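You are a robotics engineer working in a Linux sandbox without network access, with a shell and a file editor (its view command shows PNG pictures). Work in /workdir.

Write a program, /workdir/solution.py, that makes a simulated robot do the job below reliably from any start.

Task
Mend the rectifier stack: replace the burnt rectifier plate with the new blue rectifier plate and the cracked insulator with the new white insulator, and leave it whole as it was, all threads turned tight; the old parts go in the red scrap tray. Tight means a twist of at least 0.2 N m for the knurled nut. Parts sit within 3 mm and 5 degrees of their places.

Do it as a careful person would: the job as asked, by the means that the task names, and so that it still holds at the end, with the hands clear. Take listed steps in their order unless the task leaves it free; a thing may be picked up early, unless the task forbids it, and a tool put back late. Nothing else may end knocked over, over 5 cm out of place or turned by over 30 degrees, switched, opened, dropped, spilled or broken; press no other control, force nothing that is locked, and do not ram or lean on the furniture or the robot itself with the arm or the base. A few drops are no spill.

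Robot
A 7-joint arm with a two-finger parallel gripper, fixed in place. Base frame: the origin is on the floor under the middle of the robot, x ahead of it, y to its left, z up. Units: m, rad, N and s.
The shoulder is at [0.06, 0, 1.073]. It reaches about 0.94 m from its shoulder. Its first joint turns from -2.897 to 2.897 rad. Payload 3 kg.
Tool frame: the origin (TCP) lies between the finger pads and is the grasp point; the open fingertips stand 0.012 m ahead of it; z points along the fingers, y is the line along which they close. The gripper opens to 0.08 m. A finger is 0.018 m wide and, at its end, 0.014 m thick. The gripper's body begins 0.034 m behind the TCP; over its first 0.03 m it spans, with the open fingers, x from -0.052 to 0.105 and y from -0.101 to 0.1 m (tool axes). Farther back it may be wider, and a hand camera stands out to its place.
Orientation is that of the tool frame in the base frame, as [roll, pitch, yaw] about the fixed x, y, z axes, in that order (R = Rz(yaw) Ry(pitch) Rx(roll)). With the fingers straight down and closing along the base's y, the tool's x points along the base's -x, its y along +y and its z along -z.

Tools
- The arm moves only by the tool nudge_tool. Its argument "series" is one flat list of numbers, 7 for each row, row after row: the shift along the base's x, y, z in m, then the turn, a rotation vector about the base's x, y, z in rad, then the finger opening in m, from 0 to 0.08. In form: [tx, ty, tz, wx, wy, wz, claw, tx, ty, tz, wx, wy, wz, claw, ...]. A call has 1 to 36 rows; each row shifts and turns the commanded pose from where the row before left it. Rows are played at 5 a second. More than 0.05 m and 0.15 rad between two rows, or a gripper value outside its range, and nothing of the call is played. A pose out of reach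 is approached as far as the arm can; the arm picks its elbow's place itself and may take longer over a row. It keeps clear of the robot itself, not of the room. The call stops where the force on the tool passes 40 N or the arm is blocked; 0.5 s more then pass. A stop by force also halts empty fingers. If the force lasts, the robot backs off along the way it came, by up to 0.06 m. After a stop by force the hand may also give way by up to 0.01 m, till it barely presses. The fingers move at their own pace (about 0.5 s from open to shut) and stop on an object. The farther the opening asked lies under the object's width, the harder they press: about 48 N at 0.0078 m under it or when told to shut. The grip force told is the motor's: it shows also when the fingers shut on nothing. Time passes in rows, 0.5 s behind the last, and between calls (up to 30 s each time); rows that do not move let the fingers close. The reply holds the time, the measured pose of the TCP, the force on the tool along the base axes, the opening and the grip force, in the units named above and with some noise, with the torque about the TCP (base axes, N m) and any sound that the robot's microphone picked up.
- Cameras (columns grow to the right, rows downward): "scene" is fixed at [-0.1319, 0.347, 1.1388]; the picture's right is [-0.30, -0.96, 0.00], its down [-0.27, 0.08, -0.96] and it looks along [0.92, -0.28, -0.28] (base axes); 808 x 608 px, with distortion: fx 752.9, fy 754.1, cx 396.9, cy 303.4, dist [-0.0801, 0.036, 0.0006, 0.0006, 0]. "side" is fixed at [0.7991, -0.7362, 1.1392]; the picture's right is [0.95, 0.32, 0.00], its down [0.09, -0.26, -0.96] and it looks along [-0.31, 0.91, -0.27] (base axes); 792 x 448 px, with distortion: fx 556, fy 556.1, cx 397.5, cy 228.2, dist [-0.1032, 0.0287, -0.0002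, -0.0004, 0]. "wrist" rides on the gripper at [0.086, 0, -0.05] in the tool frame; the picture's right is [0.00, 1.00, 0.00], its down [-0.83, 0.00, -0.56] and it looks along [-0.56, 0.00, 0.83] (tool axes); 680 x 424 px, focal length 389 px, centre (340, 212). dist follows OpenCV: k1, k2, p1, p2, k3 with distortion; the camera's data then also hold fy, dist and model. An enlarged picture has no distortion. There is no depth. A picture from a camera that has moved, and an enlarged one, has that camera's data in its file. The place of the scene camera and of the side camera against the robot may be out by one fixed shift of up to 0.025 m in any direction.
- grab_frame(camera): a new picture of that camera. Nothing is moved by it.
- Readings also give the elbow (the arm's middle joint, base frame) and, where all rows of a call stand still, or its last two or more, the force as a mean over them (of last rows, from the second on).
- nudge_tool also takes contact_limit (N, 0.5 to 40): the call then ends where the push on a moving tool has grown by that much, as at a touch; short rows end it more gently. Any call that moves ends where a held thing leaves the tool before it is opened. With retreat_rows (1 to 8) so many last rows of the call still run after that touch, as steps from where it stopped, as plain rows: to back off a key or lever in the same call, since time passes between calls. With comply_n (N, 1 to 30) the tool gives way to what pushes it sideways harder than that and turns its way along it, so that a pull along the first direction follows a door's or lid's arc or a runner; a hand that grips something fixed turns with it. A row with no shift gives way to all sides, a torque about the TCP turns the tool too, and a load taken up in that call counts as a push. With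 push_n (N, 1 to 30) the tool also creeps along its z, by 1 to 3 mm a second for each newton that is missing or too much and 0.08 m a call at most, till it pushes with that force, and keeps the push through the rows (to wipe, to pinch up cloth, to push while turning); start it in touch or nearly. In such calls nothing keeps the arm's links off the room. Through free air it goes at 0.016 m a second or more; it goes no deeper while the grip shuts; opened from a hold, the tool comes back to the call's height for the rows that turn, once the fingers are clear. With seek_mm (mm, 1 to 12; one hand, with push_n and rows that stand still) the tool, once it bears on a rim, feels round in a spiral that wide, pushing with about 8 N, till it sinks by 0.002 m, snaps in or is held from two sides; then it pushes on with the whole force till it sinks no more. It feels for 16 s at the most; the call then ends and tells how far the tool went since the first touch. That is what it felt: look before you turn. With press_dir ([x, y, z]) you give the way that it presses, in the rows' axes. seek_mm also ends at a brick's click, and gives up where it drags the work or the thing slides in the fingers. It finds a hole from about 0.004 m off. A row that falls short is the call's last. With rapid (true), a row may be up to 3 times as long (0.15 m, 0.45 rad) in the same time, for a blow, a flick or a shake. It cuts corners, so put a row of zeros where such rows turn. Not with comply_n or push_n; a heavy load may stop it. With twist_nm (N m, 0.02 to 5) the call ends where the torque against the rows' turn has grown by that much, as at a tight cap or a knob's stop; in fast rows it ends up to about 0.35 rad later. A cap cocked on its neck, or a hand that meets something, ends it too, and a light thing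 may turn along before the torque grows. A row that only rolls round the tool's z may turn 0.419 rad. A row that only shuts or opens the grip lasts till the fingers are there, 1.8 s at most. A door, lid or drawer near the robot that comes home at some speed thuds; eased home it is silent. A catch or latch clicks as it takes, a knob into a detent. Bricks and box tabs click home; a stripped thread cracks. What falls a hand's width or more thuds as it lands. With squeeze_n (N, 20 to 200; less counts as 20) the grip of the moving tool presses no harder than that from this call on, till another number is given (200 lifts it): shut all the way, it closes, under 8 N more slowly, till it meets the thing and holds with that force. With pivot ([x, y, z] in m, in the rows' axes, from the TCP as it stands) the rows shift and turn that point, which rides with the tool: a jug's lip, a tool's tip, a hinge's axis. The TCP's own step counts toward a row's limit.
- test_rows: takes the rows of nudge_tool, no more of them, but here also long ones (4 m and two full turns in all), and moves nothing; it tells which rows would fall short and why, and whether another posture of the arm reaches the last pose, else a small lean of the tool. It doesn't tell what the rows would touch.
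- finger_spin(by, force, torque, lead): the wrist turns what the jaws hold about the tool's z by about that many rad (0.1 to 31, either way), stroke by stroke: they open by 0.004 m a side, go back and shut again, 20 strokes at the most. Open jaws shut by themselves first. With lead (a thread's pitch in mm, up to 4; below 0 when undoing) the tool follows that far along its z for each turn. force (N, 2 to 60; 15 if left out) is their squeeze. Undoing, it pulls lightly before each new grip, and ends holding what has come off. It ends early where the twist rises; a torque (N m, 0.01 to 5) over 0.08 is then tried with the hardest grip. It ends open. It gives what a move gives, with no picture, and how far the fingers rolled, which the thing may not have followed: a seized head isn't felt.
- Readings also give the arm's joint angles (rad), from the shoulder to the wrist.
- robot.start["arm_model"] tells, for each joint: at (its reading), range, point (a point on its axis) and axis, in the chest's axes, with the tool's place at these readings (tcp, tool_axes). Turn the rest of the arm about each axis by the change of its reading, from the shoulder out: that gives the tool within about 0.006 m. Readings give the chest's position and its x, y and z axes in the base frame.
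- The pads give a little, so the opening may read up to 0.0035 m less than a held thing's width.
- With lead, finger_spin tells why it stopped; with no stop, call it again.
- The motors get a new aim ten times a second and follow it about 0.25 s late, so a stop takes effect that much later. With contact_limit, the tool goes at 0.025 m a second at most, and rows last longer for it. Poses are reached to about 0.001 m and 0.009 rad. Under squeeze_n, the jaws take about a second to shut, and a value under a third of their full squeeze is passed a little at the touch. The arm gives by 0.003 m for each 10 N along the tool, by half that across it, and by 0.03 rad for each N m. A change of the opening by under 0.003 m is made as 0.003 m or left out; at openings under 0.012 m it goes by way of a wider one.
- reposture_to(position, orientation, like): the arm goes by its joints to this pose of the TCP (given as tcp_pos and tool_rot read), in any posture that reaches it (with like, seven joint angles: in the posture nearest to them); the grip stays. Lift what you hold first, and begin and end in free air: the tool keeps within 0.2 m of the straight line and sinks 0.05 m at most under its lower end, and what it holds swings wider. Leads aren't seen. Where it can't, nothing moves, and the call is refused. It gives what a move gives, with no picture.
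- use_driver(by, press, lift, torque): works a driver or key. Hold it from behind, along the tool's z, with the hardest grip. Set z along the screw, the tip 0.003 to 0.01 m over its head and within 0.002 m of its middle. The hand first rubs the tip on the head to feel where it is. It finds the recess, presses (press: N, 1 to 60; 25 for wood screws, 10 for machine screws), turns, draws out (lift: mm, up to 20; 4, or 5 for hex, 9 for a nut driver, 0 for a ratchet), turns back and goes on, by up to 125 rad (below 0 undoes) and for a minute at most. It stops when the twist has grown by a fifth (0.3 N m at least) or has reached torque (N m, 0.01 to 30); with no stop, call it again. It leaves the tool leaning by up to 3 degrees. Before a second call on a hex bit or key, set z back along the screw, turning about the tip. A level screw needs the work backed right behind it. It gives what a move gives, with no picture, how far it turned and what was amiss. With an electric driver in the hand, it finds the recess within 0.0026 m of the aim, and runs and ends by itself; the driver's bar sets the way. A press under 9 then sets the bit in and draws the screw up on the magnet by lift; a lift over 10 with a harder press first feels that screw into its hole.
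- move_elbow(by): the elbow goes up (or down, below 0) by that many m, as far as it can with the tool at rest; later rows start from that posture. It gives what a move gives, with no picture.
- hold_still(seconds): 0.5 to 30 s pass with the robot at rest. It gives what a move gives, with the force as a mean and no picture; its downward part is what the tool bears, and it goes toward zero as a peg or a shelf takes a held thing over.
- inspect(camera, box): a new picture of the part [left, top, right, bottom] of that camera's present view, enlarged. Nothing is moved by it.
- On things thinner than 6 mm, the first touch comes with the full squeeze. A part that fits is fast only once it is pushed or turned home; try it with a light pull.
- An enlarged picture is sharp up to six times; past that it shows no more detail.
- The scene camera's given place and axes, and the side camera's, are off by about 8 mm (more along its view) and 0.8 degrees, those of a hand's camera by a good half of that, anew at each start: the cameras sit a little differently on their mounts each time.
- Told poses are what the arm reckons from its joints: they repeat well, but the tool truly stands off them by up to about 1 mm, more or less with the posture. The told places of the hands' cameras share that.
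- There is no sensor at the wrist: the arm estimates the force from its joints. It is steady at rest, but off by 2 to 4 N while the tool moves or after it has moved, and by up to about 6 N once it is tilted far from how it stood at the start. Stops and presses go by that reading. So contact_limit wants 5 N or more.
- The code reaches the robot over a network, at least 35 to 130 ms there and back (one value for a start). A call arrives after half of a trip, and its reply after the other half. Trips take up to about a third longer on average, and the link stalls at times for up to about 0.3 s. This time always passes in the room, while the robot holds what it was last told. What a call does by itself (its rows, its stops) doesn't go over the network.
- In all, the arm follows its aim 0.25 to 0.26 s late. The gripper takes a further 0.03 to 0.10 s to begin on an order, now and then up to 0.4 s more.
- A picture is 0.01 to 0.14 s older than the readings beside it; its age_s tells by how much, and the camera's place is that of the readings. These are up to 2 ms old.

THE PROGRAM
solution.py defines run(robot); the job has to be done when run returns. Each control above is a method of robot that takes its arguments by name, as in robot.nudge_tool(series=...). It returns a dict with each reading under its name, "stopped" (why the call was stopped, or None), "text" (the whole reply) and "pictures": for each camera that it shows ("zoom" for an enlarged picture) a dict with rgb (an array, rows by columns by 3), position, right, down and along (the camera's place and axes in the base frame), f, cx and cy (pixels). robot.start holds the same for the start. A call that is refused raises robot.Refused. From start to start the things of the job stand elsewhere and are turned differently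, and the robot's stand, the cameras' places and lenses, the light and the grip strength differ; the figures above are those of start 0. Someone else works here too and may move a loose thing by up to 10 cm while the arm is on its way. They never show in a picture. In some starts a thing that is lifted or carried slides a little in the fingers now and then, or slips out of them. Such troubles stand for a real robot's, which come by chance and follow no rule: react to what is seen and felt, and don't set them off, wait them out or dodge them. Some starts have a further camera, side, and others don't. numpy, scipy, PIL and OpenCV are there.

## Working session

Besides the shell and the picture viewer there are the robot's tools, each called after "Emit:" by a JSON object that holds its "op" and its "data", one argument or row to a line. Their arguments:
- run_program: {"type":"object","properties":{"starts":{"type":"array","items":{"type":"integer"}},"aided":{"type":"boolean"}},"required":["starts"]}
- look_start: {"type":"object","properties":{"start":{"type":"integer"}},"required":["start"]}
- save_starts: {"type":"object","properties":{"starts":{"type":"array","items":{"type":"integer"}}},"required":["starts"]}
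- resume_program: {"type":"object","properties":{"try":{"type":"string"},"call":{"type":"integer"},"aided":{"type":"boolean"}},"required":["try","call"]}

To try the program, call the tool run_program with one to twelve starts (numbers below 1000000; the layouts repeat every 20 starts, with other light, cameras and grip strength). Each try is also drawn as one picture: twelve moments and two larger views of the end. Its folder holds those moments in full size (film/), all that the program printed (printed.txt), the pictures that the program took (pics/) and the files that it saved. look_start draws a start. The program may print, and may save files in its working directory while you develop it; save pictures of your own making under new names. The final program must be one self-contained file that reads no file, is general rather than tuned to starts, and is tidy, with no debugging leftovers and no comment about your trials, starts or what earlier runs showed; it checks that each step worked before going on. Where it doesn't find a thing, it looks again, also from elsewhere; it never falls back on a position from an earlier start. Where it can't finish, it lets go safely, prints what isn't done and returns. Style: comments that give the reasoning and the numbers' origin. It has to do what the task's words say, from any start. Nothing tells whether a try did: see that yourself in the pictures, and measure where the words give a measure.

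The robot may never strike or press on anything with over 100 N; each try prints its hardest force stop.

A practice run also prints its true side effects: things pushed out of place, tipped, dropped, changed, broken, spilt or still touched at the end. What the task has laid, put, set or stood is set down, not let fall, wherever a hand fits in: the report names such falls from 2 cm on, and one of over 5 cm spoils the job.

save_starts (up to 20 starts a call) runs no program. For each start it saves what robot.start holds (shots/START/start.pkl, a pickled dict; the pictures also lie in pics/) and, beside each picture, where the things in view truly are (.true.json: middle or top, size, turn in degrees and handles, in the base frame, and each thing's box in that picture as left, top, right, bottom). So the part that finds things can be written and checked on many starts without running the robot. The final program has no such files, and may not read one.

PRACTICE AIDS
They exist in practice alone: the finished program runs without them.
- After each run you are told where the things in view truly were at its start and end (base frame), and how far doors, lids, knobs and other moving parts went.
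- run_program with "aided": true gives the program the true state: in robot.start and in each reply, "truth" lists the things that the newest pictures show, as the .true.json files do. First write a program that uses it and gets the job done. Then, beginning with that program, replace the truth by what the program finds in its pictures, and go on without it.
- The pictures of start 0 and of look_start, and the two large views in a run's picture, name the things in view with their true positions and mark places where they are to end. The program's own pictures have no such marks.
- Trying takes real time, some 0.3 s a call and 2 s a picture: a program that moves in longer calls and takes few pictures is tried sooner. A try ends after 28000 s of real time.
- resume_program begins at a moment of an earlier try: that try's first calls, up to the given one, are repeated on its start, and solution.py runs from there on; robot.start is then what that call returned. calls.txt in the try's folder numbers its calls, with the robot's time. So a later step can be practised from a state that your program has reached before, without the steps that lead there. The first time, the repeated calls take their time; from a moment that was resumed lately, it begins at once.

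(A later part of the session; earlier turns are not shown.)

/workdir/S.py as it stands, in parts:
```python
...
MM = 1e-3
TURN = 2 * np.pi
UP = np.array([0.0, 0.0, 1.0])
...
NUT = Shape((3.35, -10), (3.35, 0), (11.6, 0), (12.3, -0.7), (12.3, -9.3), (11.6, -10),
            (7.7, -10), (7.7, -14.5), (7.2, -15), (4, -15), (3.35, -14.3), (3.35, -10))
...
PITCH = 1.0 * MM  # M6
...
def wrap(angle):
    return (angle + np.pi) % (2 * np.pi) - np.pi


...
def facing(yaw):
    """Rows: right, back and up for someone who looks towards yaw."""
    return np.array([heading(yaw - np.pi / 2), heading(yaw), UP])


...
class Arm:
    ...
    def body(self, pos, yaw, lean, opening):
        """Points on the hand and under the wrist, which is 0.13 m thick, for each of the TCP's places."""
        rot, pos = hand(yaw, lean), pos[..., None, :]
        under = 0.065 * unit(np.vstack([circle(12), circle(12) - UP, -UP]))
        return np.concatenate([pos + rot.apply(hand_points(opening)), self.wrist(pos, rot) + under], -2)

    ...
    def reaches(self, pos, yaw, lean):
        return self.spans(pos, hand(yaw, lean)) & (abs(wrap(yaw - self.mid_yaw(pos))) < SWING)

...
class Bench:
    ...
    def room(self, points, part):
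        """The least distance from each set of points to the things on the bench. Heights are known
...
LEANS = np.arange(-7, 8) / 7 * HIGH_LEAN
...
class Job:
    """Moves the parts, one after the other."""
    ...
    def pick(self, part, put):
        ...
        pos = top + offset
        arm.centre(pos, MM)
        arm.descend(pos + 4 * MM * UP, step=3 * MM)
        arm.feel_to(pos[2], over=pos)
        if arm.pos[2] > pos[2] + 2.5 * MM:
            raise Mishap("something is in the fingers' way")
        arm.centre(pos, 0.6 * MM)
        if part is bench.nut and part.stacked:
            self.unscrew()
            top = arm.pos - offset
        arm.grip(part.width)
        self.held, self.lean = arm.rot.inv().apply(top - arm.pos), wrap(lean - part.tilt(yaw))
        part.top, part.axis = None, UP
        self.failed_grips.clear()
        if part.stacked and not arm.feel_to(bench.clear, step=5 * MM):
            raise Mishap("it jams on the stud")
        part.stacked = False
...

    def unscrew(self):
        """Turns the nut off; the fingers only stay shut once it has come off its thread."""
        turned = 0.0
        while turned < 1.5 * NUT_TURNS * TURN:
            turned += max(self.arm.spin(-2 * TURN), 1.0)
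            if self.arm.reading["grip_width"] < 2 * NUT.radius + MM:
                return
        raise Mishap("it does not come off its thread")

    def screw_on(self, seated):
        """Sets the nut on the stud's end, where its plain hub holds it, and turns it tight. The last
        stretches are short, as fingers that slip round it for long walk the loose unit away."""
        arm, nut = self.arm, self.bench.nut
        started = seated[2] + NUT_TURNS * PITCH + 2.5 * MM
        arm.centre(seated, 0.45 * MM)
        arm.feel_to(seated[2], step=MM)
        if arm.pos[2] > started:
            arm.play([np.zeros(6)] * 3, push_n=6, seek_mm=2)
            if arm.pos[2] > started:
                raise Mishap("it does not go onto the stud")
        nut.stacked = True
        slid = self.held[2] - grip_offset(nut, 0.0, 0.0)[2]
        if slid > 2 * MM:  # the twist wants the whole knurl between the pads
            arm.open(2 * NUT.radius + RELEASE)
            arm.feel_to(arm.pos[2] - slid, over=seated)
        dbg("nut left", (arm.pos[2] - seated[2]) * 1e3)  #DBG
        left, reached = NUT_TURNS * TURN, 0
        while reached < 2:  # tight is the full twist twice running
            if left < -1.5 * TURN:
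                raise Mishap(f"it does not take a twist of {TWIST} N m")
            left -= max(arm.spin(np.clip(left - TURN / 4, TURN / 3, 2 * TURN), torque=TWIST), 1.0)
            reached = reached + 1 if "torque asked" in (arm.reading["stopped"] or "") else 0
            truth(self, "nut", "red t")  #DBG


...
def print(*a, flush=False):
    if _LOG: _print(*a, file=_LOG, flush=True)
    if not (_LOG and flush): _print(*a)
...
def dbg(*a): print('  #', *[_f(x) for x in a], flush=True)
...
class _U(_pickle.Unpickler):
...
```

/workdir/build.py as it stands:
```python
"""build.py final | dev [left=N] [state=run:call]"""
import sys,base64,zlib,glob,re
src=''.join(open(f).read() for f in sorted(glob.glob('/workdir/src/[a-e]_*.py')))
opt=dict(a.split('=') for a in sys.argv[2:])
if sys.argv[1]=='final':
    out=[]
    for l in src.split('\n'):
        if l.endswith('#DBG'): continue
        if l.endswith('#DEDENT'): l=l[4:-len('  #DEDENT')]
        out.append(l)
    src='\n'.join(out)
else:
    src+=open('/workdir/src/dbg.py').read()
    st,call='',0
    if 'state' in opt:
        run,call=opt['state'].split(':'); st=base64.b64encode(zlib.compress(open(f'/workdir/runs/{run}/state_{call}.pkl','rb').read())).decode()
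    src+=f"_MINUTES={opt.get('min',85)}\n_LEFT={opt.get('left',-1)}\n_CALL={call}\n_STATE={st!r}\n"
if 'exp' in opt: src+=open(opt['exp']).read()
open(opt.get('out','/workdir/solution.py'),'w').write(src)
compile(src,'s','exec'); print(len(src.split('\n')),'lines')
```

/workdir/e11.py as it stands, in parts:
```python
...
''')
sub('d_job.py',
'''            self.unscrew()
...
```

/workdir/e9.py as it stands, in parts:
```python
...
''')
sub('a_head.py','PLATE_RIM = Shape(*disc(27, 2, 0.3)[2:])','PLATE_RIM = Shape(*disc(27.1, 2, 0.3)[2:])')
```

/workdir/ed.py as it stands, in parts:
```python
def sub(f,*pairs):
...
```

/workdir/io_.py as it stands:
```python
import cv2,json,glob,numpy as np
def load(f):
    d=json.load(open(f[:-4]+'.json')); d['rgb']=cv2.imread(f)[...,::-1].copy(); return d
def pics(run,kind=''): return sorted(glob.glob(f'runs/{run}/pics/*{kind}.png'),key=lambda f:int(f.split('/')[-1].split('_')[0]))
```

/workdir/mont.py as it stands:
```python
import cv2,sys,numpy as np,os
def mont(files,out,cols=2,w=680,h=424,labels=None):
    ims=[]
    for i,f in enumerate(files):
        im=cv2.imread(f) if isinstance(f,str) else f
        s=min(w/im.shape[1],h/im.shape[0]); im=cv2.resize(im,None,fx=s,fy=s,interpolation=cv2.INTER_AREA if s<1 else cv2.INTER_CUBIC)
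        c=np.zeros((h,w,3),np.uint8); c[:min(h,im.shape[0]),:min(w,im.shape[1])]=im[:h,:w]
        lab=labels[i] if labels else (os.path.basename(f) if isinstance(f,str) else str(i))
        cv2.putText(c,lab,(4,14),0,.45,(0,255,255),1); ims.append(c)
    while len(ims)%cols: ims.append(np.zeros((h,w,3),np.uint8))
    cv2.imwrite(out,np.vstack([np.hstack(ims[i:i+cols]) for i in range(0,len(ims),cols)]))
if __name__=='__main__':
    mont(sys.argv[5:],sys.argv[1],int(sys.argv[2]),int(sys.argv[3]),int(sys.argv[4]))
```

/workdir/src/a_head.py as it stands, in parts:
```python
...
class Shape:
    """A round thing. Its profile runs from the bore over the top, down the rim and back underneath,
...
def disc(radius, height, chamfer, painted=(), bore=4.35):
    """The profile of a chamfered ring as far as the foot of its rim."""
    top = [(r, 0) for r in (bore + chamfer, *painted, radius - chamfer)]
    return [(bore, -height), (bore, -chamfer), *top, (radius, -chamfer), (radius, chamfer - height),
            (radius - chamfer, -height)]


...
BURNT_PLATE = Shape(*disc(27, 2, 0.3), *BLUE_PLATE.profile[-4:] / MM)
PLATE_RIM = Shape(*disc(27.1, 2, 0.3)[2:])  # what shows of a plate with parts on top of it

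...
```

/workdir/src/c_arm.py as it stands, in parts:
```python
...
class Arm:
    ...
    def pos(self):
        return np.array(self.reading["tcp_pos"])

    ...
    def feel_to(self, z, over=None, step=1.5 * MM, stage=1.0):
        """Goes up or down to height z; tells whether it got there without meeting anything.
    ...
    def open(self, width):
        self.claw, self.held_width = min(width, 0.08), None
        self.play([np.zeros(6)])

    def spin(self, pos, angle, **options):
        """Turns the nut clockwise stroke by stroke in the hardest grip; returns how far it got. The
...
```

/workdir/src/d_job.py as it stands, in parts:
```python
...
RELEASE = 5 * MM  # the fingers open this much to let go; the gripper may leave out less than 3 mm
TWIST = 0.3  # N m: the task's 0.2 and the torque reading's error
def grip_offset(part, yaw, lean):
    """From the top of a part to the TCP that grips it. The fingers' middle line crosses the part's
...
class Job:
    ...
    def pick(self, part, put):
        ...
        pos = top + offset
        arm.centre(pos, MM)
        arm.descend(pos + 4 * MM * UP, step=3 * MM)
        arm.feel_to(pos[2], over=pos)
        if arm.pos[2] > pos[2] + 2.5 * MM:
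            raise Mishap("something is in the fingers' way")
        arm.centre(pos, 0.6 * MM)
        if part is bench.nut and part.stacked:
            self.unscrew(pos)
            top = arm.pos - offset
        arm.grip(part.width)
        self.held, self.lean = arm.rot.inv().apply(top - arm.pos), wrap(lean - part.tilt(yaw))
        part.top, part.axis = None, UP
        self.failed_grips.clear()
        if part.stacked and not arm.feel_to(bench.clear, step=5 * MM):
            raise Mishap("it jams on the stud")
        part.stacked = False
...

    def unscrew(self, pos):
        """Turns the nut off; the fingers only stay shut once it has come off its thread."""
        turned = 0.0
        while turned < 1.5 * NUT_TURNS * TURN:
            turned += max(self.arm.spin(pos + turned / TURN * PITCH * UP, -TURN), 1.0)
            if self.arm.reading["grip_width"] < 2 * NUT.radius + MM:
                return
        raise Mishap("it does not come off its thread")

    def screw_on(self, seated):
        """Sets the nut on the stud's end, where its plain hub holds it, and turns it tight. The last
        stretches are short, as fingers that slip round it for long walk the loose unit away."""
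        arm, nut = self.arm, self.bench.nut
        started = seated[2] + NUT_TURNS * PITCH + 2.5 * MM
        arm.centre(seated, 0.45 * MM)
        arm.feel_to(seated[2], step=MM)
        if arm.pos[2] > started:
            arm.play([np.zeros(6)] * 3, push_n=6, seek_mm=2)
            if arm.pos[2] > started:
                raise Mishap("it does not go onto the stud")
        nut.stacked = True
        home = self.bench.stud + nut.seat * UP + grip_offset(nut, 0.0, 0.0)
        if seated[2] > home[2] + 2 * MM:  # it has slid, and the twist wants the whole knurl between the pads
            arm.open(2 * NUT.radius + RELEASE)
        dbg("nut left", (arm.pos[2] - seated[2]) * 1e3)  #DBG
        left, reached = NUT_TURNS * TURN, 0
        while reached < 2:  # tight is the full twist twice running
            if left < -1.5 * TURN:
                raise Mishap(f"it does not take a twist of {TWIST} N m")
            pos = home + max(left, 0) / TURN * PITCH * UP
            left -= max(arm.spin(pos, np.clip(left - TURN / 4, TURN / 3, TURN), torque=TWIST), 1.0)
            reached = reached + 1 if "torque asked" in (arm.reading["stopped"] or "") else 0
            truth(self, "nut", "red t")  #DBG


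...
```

```bash
cd /workdir && cp src_025/c_arm.py src/c_arm.py && cat > e12.py <<'E'
from ed import sub
sub('d_job.py',
'self.unscrew(pos)','self.unscrew()',
'def unscrew(self, pos):','def unscrew(self):',
'self.arm.spin(pos + turned / TURN * PITCH * UP, -TURN), 1.0)','self.arm.spin(-2 * TURN), 1.0)',
'''        home = self.bench.stud + nut.seat * UP…        dbg("nut left"''',
'''        slid = self.held[2] - grip_offset(nut, 0.0, 0.0)[2]
        if slid > 2 * MM:  # the twist wants the whole knurl between the pads
            arm.open(2 * NUT.radius + RELEASE)
            arm.feel_to(arm.pos[2] - slid, over=seated)
''',
'''            pos = home + max(left, 0) / TURN * PITCH * UP
            left -= max(arm.spin(pos, np.clip(left - TURN / 4, TURN / 3, TURN), torque=TWIST), 1.0)
''','''            left -= max(arm.spin(np.clip(left - TURN / 4, TURN / 3, 2 * TURN), torque=TWIST), 1.0)
''')
E
python e12.py && python build.py dev min=100 out=S.py && diff S.py runs/026_start6906/solution.py && echo same; python build.py final
```

```text
1674 lines
same
1567 lines
```

View /workdir/runs/027_start6906/film.png

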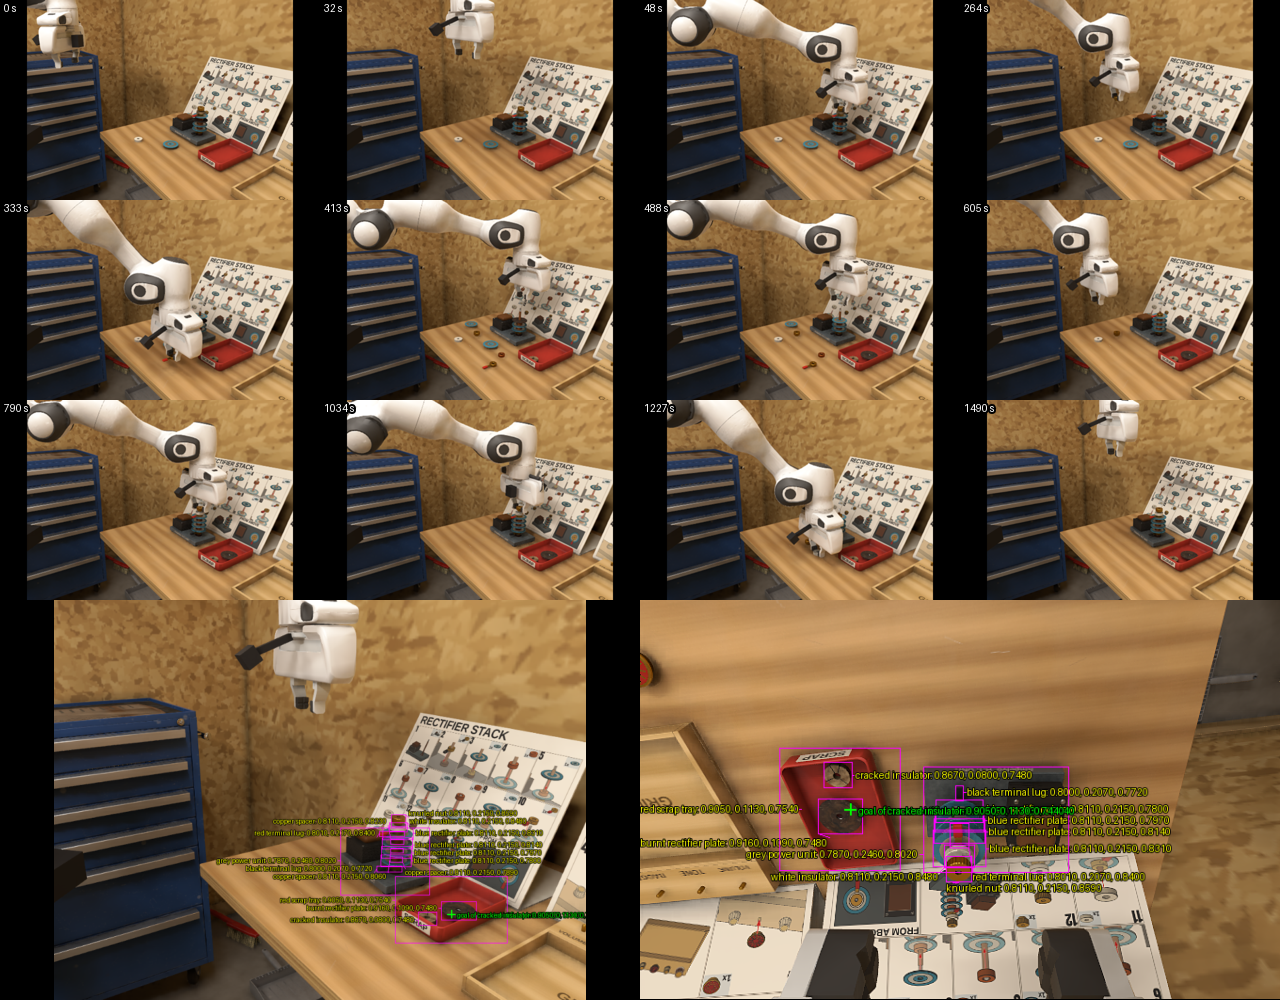

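```bash
cd /workdir && cat > t38.py <<'E'
from rp import *
import S as M,sys
M.dbg=lambda *a:None
def job_at(run,call):
    u=M._U(open(f'runs/{run}/state_{call}.pkl','rb')); u.robot=None; st=u.load()
    j=Job.__new__(Job); j.arm,j.camera,j.bench,_=st; j.lean=0; j.failed_grips=[]; return j
if __name__=='__main__':
    j=job_at('026_start4729',245); b=j.bench; p=b.lug
    p.top=np.array([.7811,.2168,.7471]); p.yaw=np.radians(-80.5); p.stacked=False
    print(facing(b.yaw)@(p.top-b.stud)*1e3, np.degrees(wrap(p.yaw-b.yaw)), 'leaflet',facing(b.yaw)@b.leaflet[1],(b.stud-b.leaflet[0])@b.leaflet[1])
    print(np.round(LEANS,2))
    for t in range(-180,180,10):
        yaw=b.yaw+np.radians(t); row=[]
        for lean in LEANS:
            pos=p.top+grip_offset(p,yaw,lean); r=b.room(j.arm.body(pos,yaw,lean,p.width+5*MM),p)/MM
            row.append('%4.0f%s'%(max(r,-99),' ' if j.arm.reaches(pos,yaw,lean) else '*'))
        print('%4d'%t,''.join(row))
E
python t38.py
```

```text
[-15.4   66.93   8.04] -125.5 leaflet [-0.01 -0.86  0.5 ] 0.08731171124129088
[-0.84 -0.72 -0.6  -0.48 -0.36 -0.24 -0.12  0.    0.12  0.24  0.36  0.48  0.6   0.72  0.84]
-180  -99* -99* -79* -71* -61* -50* -38* -25* -20* -20* -24* -23* -24* -29* -39*
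-170  -99* -99* -81* -72* -63* -52* -40* -27* -23* -23* -25* -27* -26* -29* -40*
-160  -99* -99* -79* -70* -61* -50* -38* -26* -23* -26* -28* -29* -29* -29* -36*
-150  -99* -99* -73* -65* -56* -45* -34* -24* -25* -26* -27* -27* -25* -29* -37*
-140  -99* -99* -65* -57* -48* -38* -27* -24* -23* -24* -25* -25* -25* -25* -26*
-130  -99* -99* -53* -45  -37  -33  -29  -25  -21  -25  -26  -23  -26  -25  -23 
-120  -99  -99  -50  -45  -42  -38  -35  -32  -28  -25  -23  -22  -24  -23  -24 
-110  -99  -99  -50  -46  -43  -40  -38  -35  -32  -30  -27  -25  -26  -27* -29*
-100  -99  -99  -47  -45  -42  -40  -38  -36  -34  -32  -32  -34* -36* -38* -40*
 -90  -99  -99  -42  -40  -38  -37  -35  -35  -36  -37  -39* -41* -43* -45* -48*
 -80  -99  -99  -35  -33  -32  -32  -34  -36  -38  -40  -42* -45* -48* -51* -54*
 -70  -99  -99  -25  -25  -27  -29  -32  -35  -37  -40* -43* -46* -50* -54* -58*
 -60  -99  -99  -28  -27  -27  -28  -28  -31  -34  -38* -41* -45* -50* -55* -63*
 -50  -99  -99  -32  -26  -24  -27  -28  -25  -28  -32* -37* -42* -48* -57* -67*
 -40  -99  -99  -36  -25  -24  -24  -24  -17  -20  -25* -31* -37* -46* -57* -67*
 -30  -99  -99  -35  -26  -27  -26  -24  -17  -10  -15* -22* -29* -41* -52* -66*
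 -20  -99  -99  -26  -25  -22  -22  -12  -15  -12  -14* -14* -21* -32* -52* -75*
 -10  -99  -99  -24  -24  -21  -22  -22  -22  -22  -19* -22* -21* -32* -57* -80*
   0  -99  -99  -24  -23  -24  -20  -20  -20  -19  -20* -20* -18* -34* -59* -83*
  10  -99  -99  -26  -27  -25  -23  -21  -23  -18  -23* -24* -20* -32* -57* -80*
  20  -99  -99  -29  -29  -28  -26  -23  -19  -15  -18  -20* -21* -33* -52* -74*
  30  -99  -99  -25  -27  -27  -26  -25  -25  -22  -20  -24* -30* -41* -53* -65*
  40  -99  -99  -25  -25  -25  -24  -23  -24  -23  -25  -31  -37* -46* -57* -67*
  50  -99  -99  -26  -23  -26  -25  -21  -25  -29  -33  -37  -43  -48* -57* -67*
  60  -99  -99  -24  -22  -23  -25  -28  -32  -35  -38  -42  -45  -50  -55  -63 
  70  -99* -99* -26  -25  -27  -30  -32  -35  -38  -40  -43  -46  -50  -54  -58 
  80  -99* -99* -36* -34* -32  -32  -34  -36  -38  -40  -42  -45  -47  -50  -53 
  90  -99* -99* -43* -41* -39* -37  -36  -35  -35  -37  -38  -40  -42  -45  -47 
 100  -99* -99* -48* -45* -42* -40  -38  -36  -34  -32  -32  -33  -35  -37  -39 
 110  -99* -99* -50* -46* -43* -40* -37  -35  -32  -29  -27  -25  -25  -26  -28 
 120  -99* -99* -50* -45* -41* -38* -34  -31  -27  -26  -27  -27  -26  -29  -37 
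 130  -99* -99* -55* -47* -38* -32* -28  -25  -22  -23  -22  -20  -23  -29  -45 
 140  -99* -99* -66* -58* -48* -38* -27  -17  -24  -24  -24  -24  -26  -29  -42 
 150  -99* -99* -74* -66* -56* -46* -35  -23  -15  -22  -20  -23  -21  -29  -45 
 160  -99* -99* -79* -71* -61* -50* -39  -26  -12  -22  -22  -21  -22  -29  -44 
 170  -99* -99* -81* -72* -63* -52* -40* -27* -23* -22* -22* -24* -24* -29* -44*
```

```bash
cd /workdir && python - <<'E'
from ed import sub
sub('a_head.py','PLATE_RIM = Shape(*disc(27.1, 2, 0.3)[2:])  # what shows of a plate with parts on top of it',
'''# What shows of a plate with parts on top of it. It serves as a gauge, so it is measured to 0.1 mm.
PLATE_RIM = Shape(*disc(27.1, 2, 0.3)[2:])''')
E
python build.py final && diff final_b.py solution.py; grep -nE "dbg|DBG|truth|checkpoint|open\(['\"]" solution.py; awk 'length>120' solution.py; python -m pyflakes solution.py 2>&1 | head; cp solution.py final_c.py
```

```text
1568 lines
70c70,71
< PLATE_RIM = Shape(*disc(27, 2, 0.3)[2:])  # what shows of a plate with parts on top of it
---
> # What shows of a plate with parts on top of it. It serves as a gauge, so it is measured to 0.1 mm.
> PLATE_RIM = Shape(*disc(27.1, 2, 0.3)[2:])
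347,348c348,349
<     hardly tell a shift from a turn, so marks, pairs of a picture and the pixel of one near point,
<     count tenfold."""
---
>     hardly tell a shift from a turn, so the marks count tenfold: pictures of one near point, each with
>     that point's place in the camera's axes."""
368c369
<         rays = np.array([view.rays(pixel) for view, (_, pixel) in zip(views, marks)])
---
>         seen = np.array([view.axes @ local for view, (_, local) in zip(views, marks)])
370c371,373
<         return 10 * pictures[0]["f"] * (unit(meet(places, rays)[0] - places) - rays)
---
>         sights = meet(places, seen)[0] - places
>         too_far = np.median(np.linalg.norm(sights, axis=1) / np.linalg.norm(seen, axis=1)) - 1
>         return 10 * pictures[0]["f"] * np.append(unit(sights) - unit(seen), too_far)
380c383
<         mount = least_squares(lambda m: np.concatenate([*misses(m), *mark_misses(m)]), mount, x_scale=3 * MM).x
---
>         mount = least_squares(lambda m: np.concatenate([*misses(m), mark_misses(m)]), mount, x_scale=3 * MM).x
493a497,520
> def height_by_size(view, shape, guess):
>     """The height of a level shape's top, within 12 mm of the guess's, from the size it appears in.
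>     The match changes slowly with height, so the middle of its peak is taken."""
>     top, _ = best(fit_level(view, shape, view.slide_to(guess, guess[2] + z * MM), 4 * MM) for z in range(-9, 10, 3))
>     heights = top[2] + np.arange(-5, 6) * MM
>     match = np.array([fit_level(view, shape, view.slide_to(top, z))[1] for z in heights])
>     return np.average(heights, weights=np.maximum(match - match.max() + 0.04, 0))
> 
> 
> def sight_nut(views, guess, reach):
>     """The top of the nut on the whole stack, and its marks for the calibration. Their distance is
>     told best by the size of the widest thing in view, the top plate."""
>     tops, matches = zip(*(fit_level(view, NUT, guess, reach) for view in views))
>     places = np.array([view.place for view in views])
>     top, miss = meet(places, tops - places)
>     if miss > 3 * MM or np.median(matches) < SEEN:
>         raise Mishap("the nut does not show clearly")
>     marks, over_plate = [], NUT_TOP - PLATE_TOPS[-1]
>     for view, seen in zip(views, tops):
>         z = height_by_size(view, PLATE_RIM, seen - over_plate * UP) + over_plate
>         marks.append((view.picture, (view.slide_to(seen, z) - view.place) @ view.axes))
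>     return top, marks
> 
> 
904,908c931
<             fits = [fit_level(view, NUT, top if marks else nut_by_sketch(), reach) for view in close_ups]
<             marks = [(view.picture, view.project(point)) for view, (point, _) in zip(close_ups, fits)]
<             top, miss = meet([v.place for v in close_ups], [p - v.place for v, (p, _) in zip(close_ups, fits)])
<             if miss > 3 * MM or np.median([match for _, match in fits]) < SEEN:
<                 raise Mishap("the nut does not show clearly")
---
>             top, marks = sight_nut(close_ups, top if marks else nut_by_sketch(), reach)
958,959c981,982
<             # Stray arcs match a bare rim by up to 0.4, the whole rim by over 0.5.
<             if match > 0.45 and apart(axis, tip) < 8 * MM:
---
>             # Stray arcs match a bare rim by up to 0.4, so a weak match only counts where it is expected.
>             if match > SEEN and apart(axis, tip) < (8 if match > 0.45 else 2) * MM:
python3.13: No module named pyflakes
```

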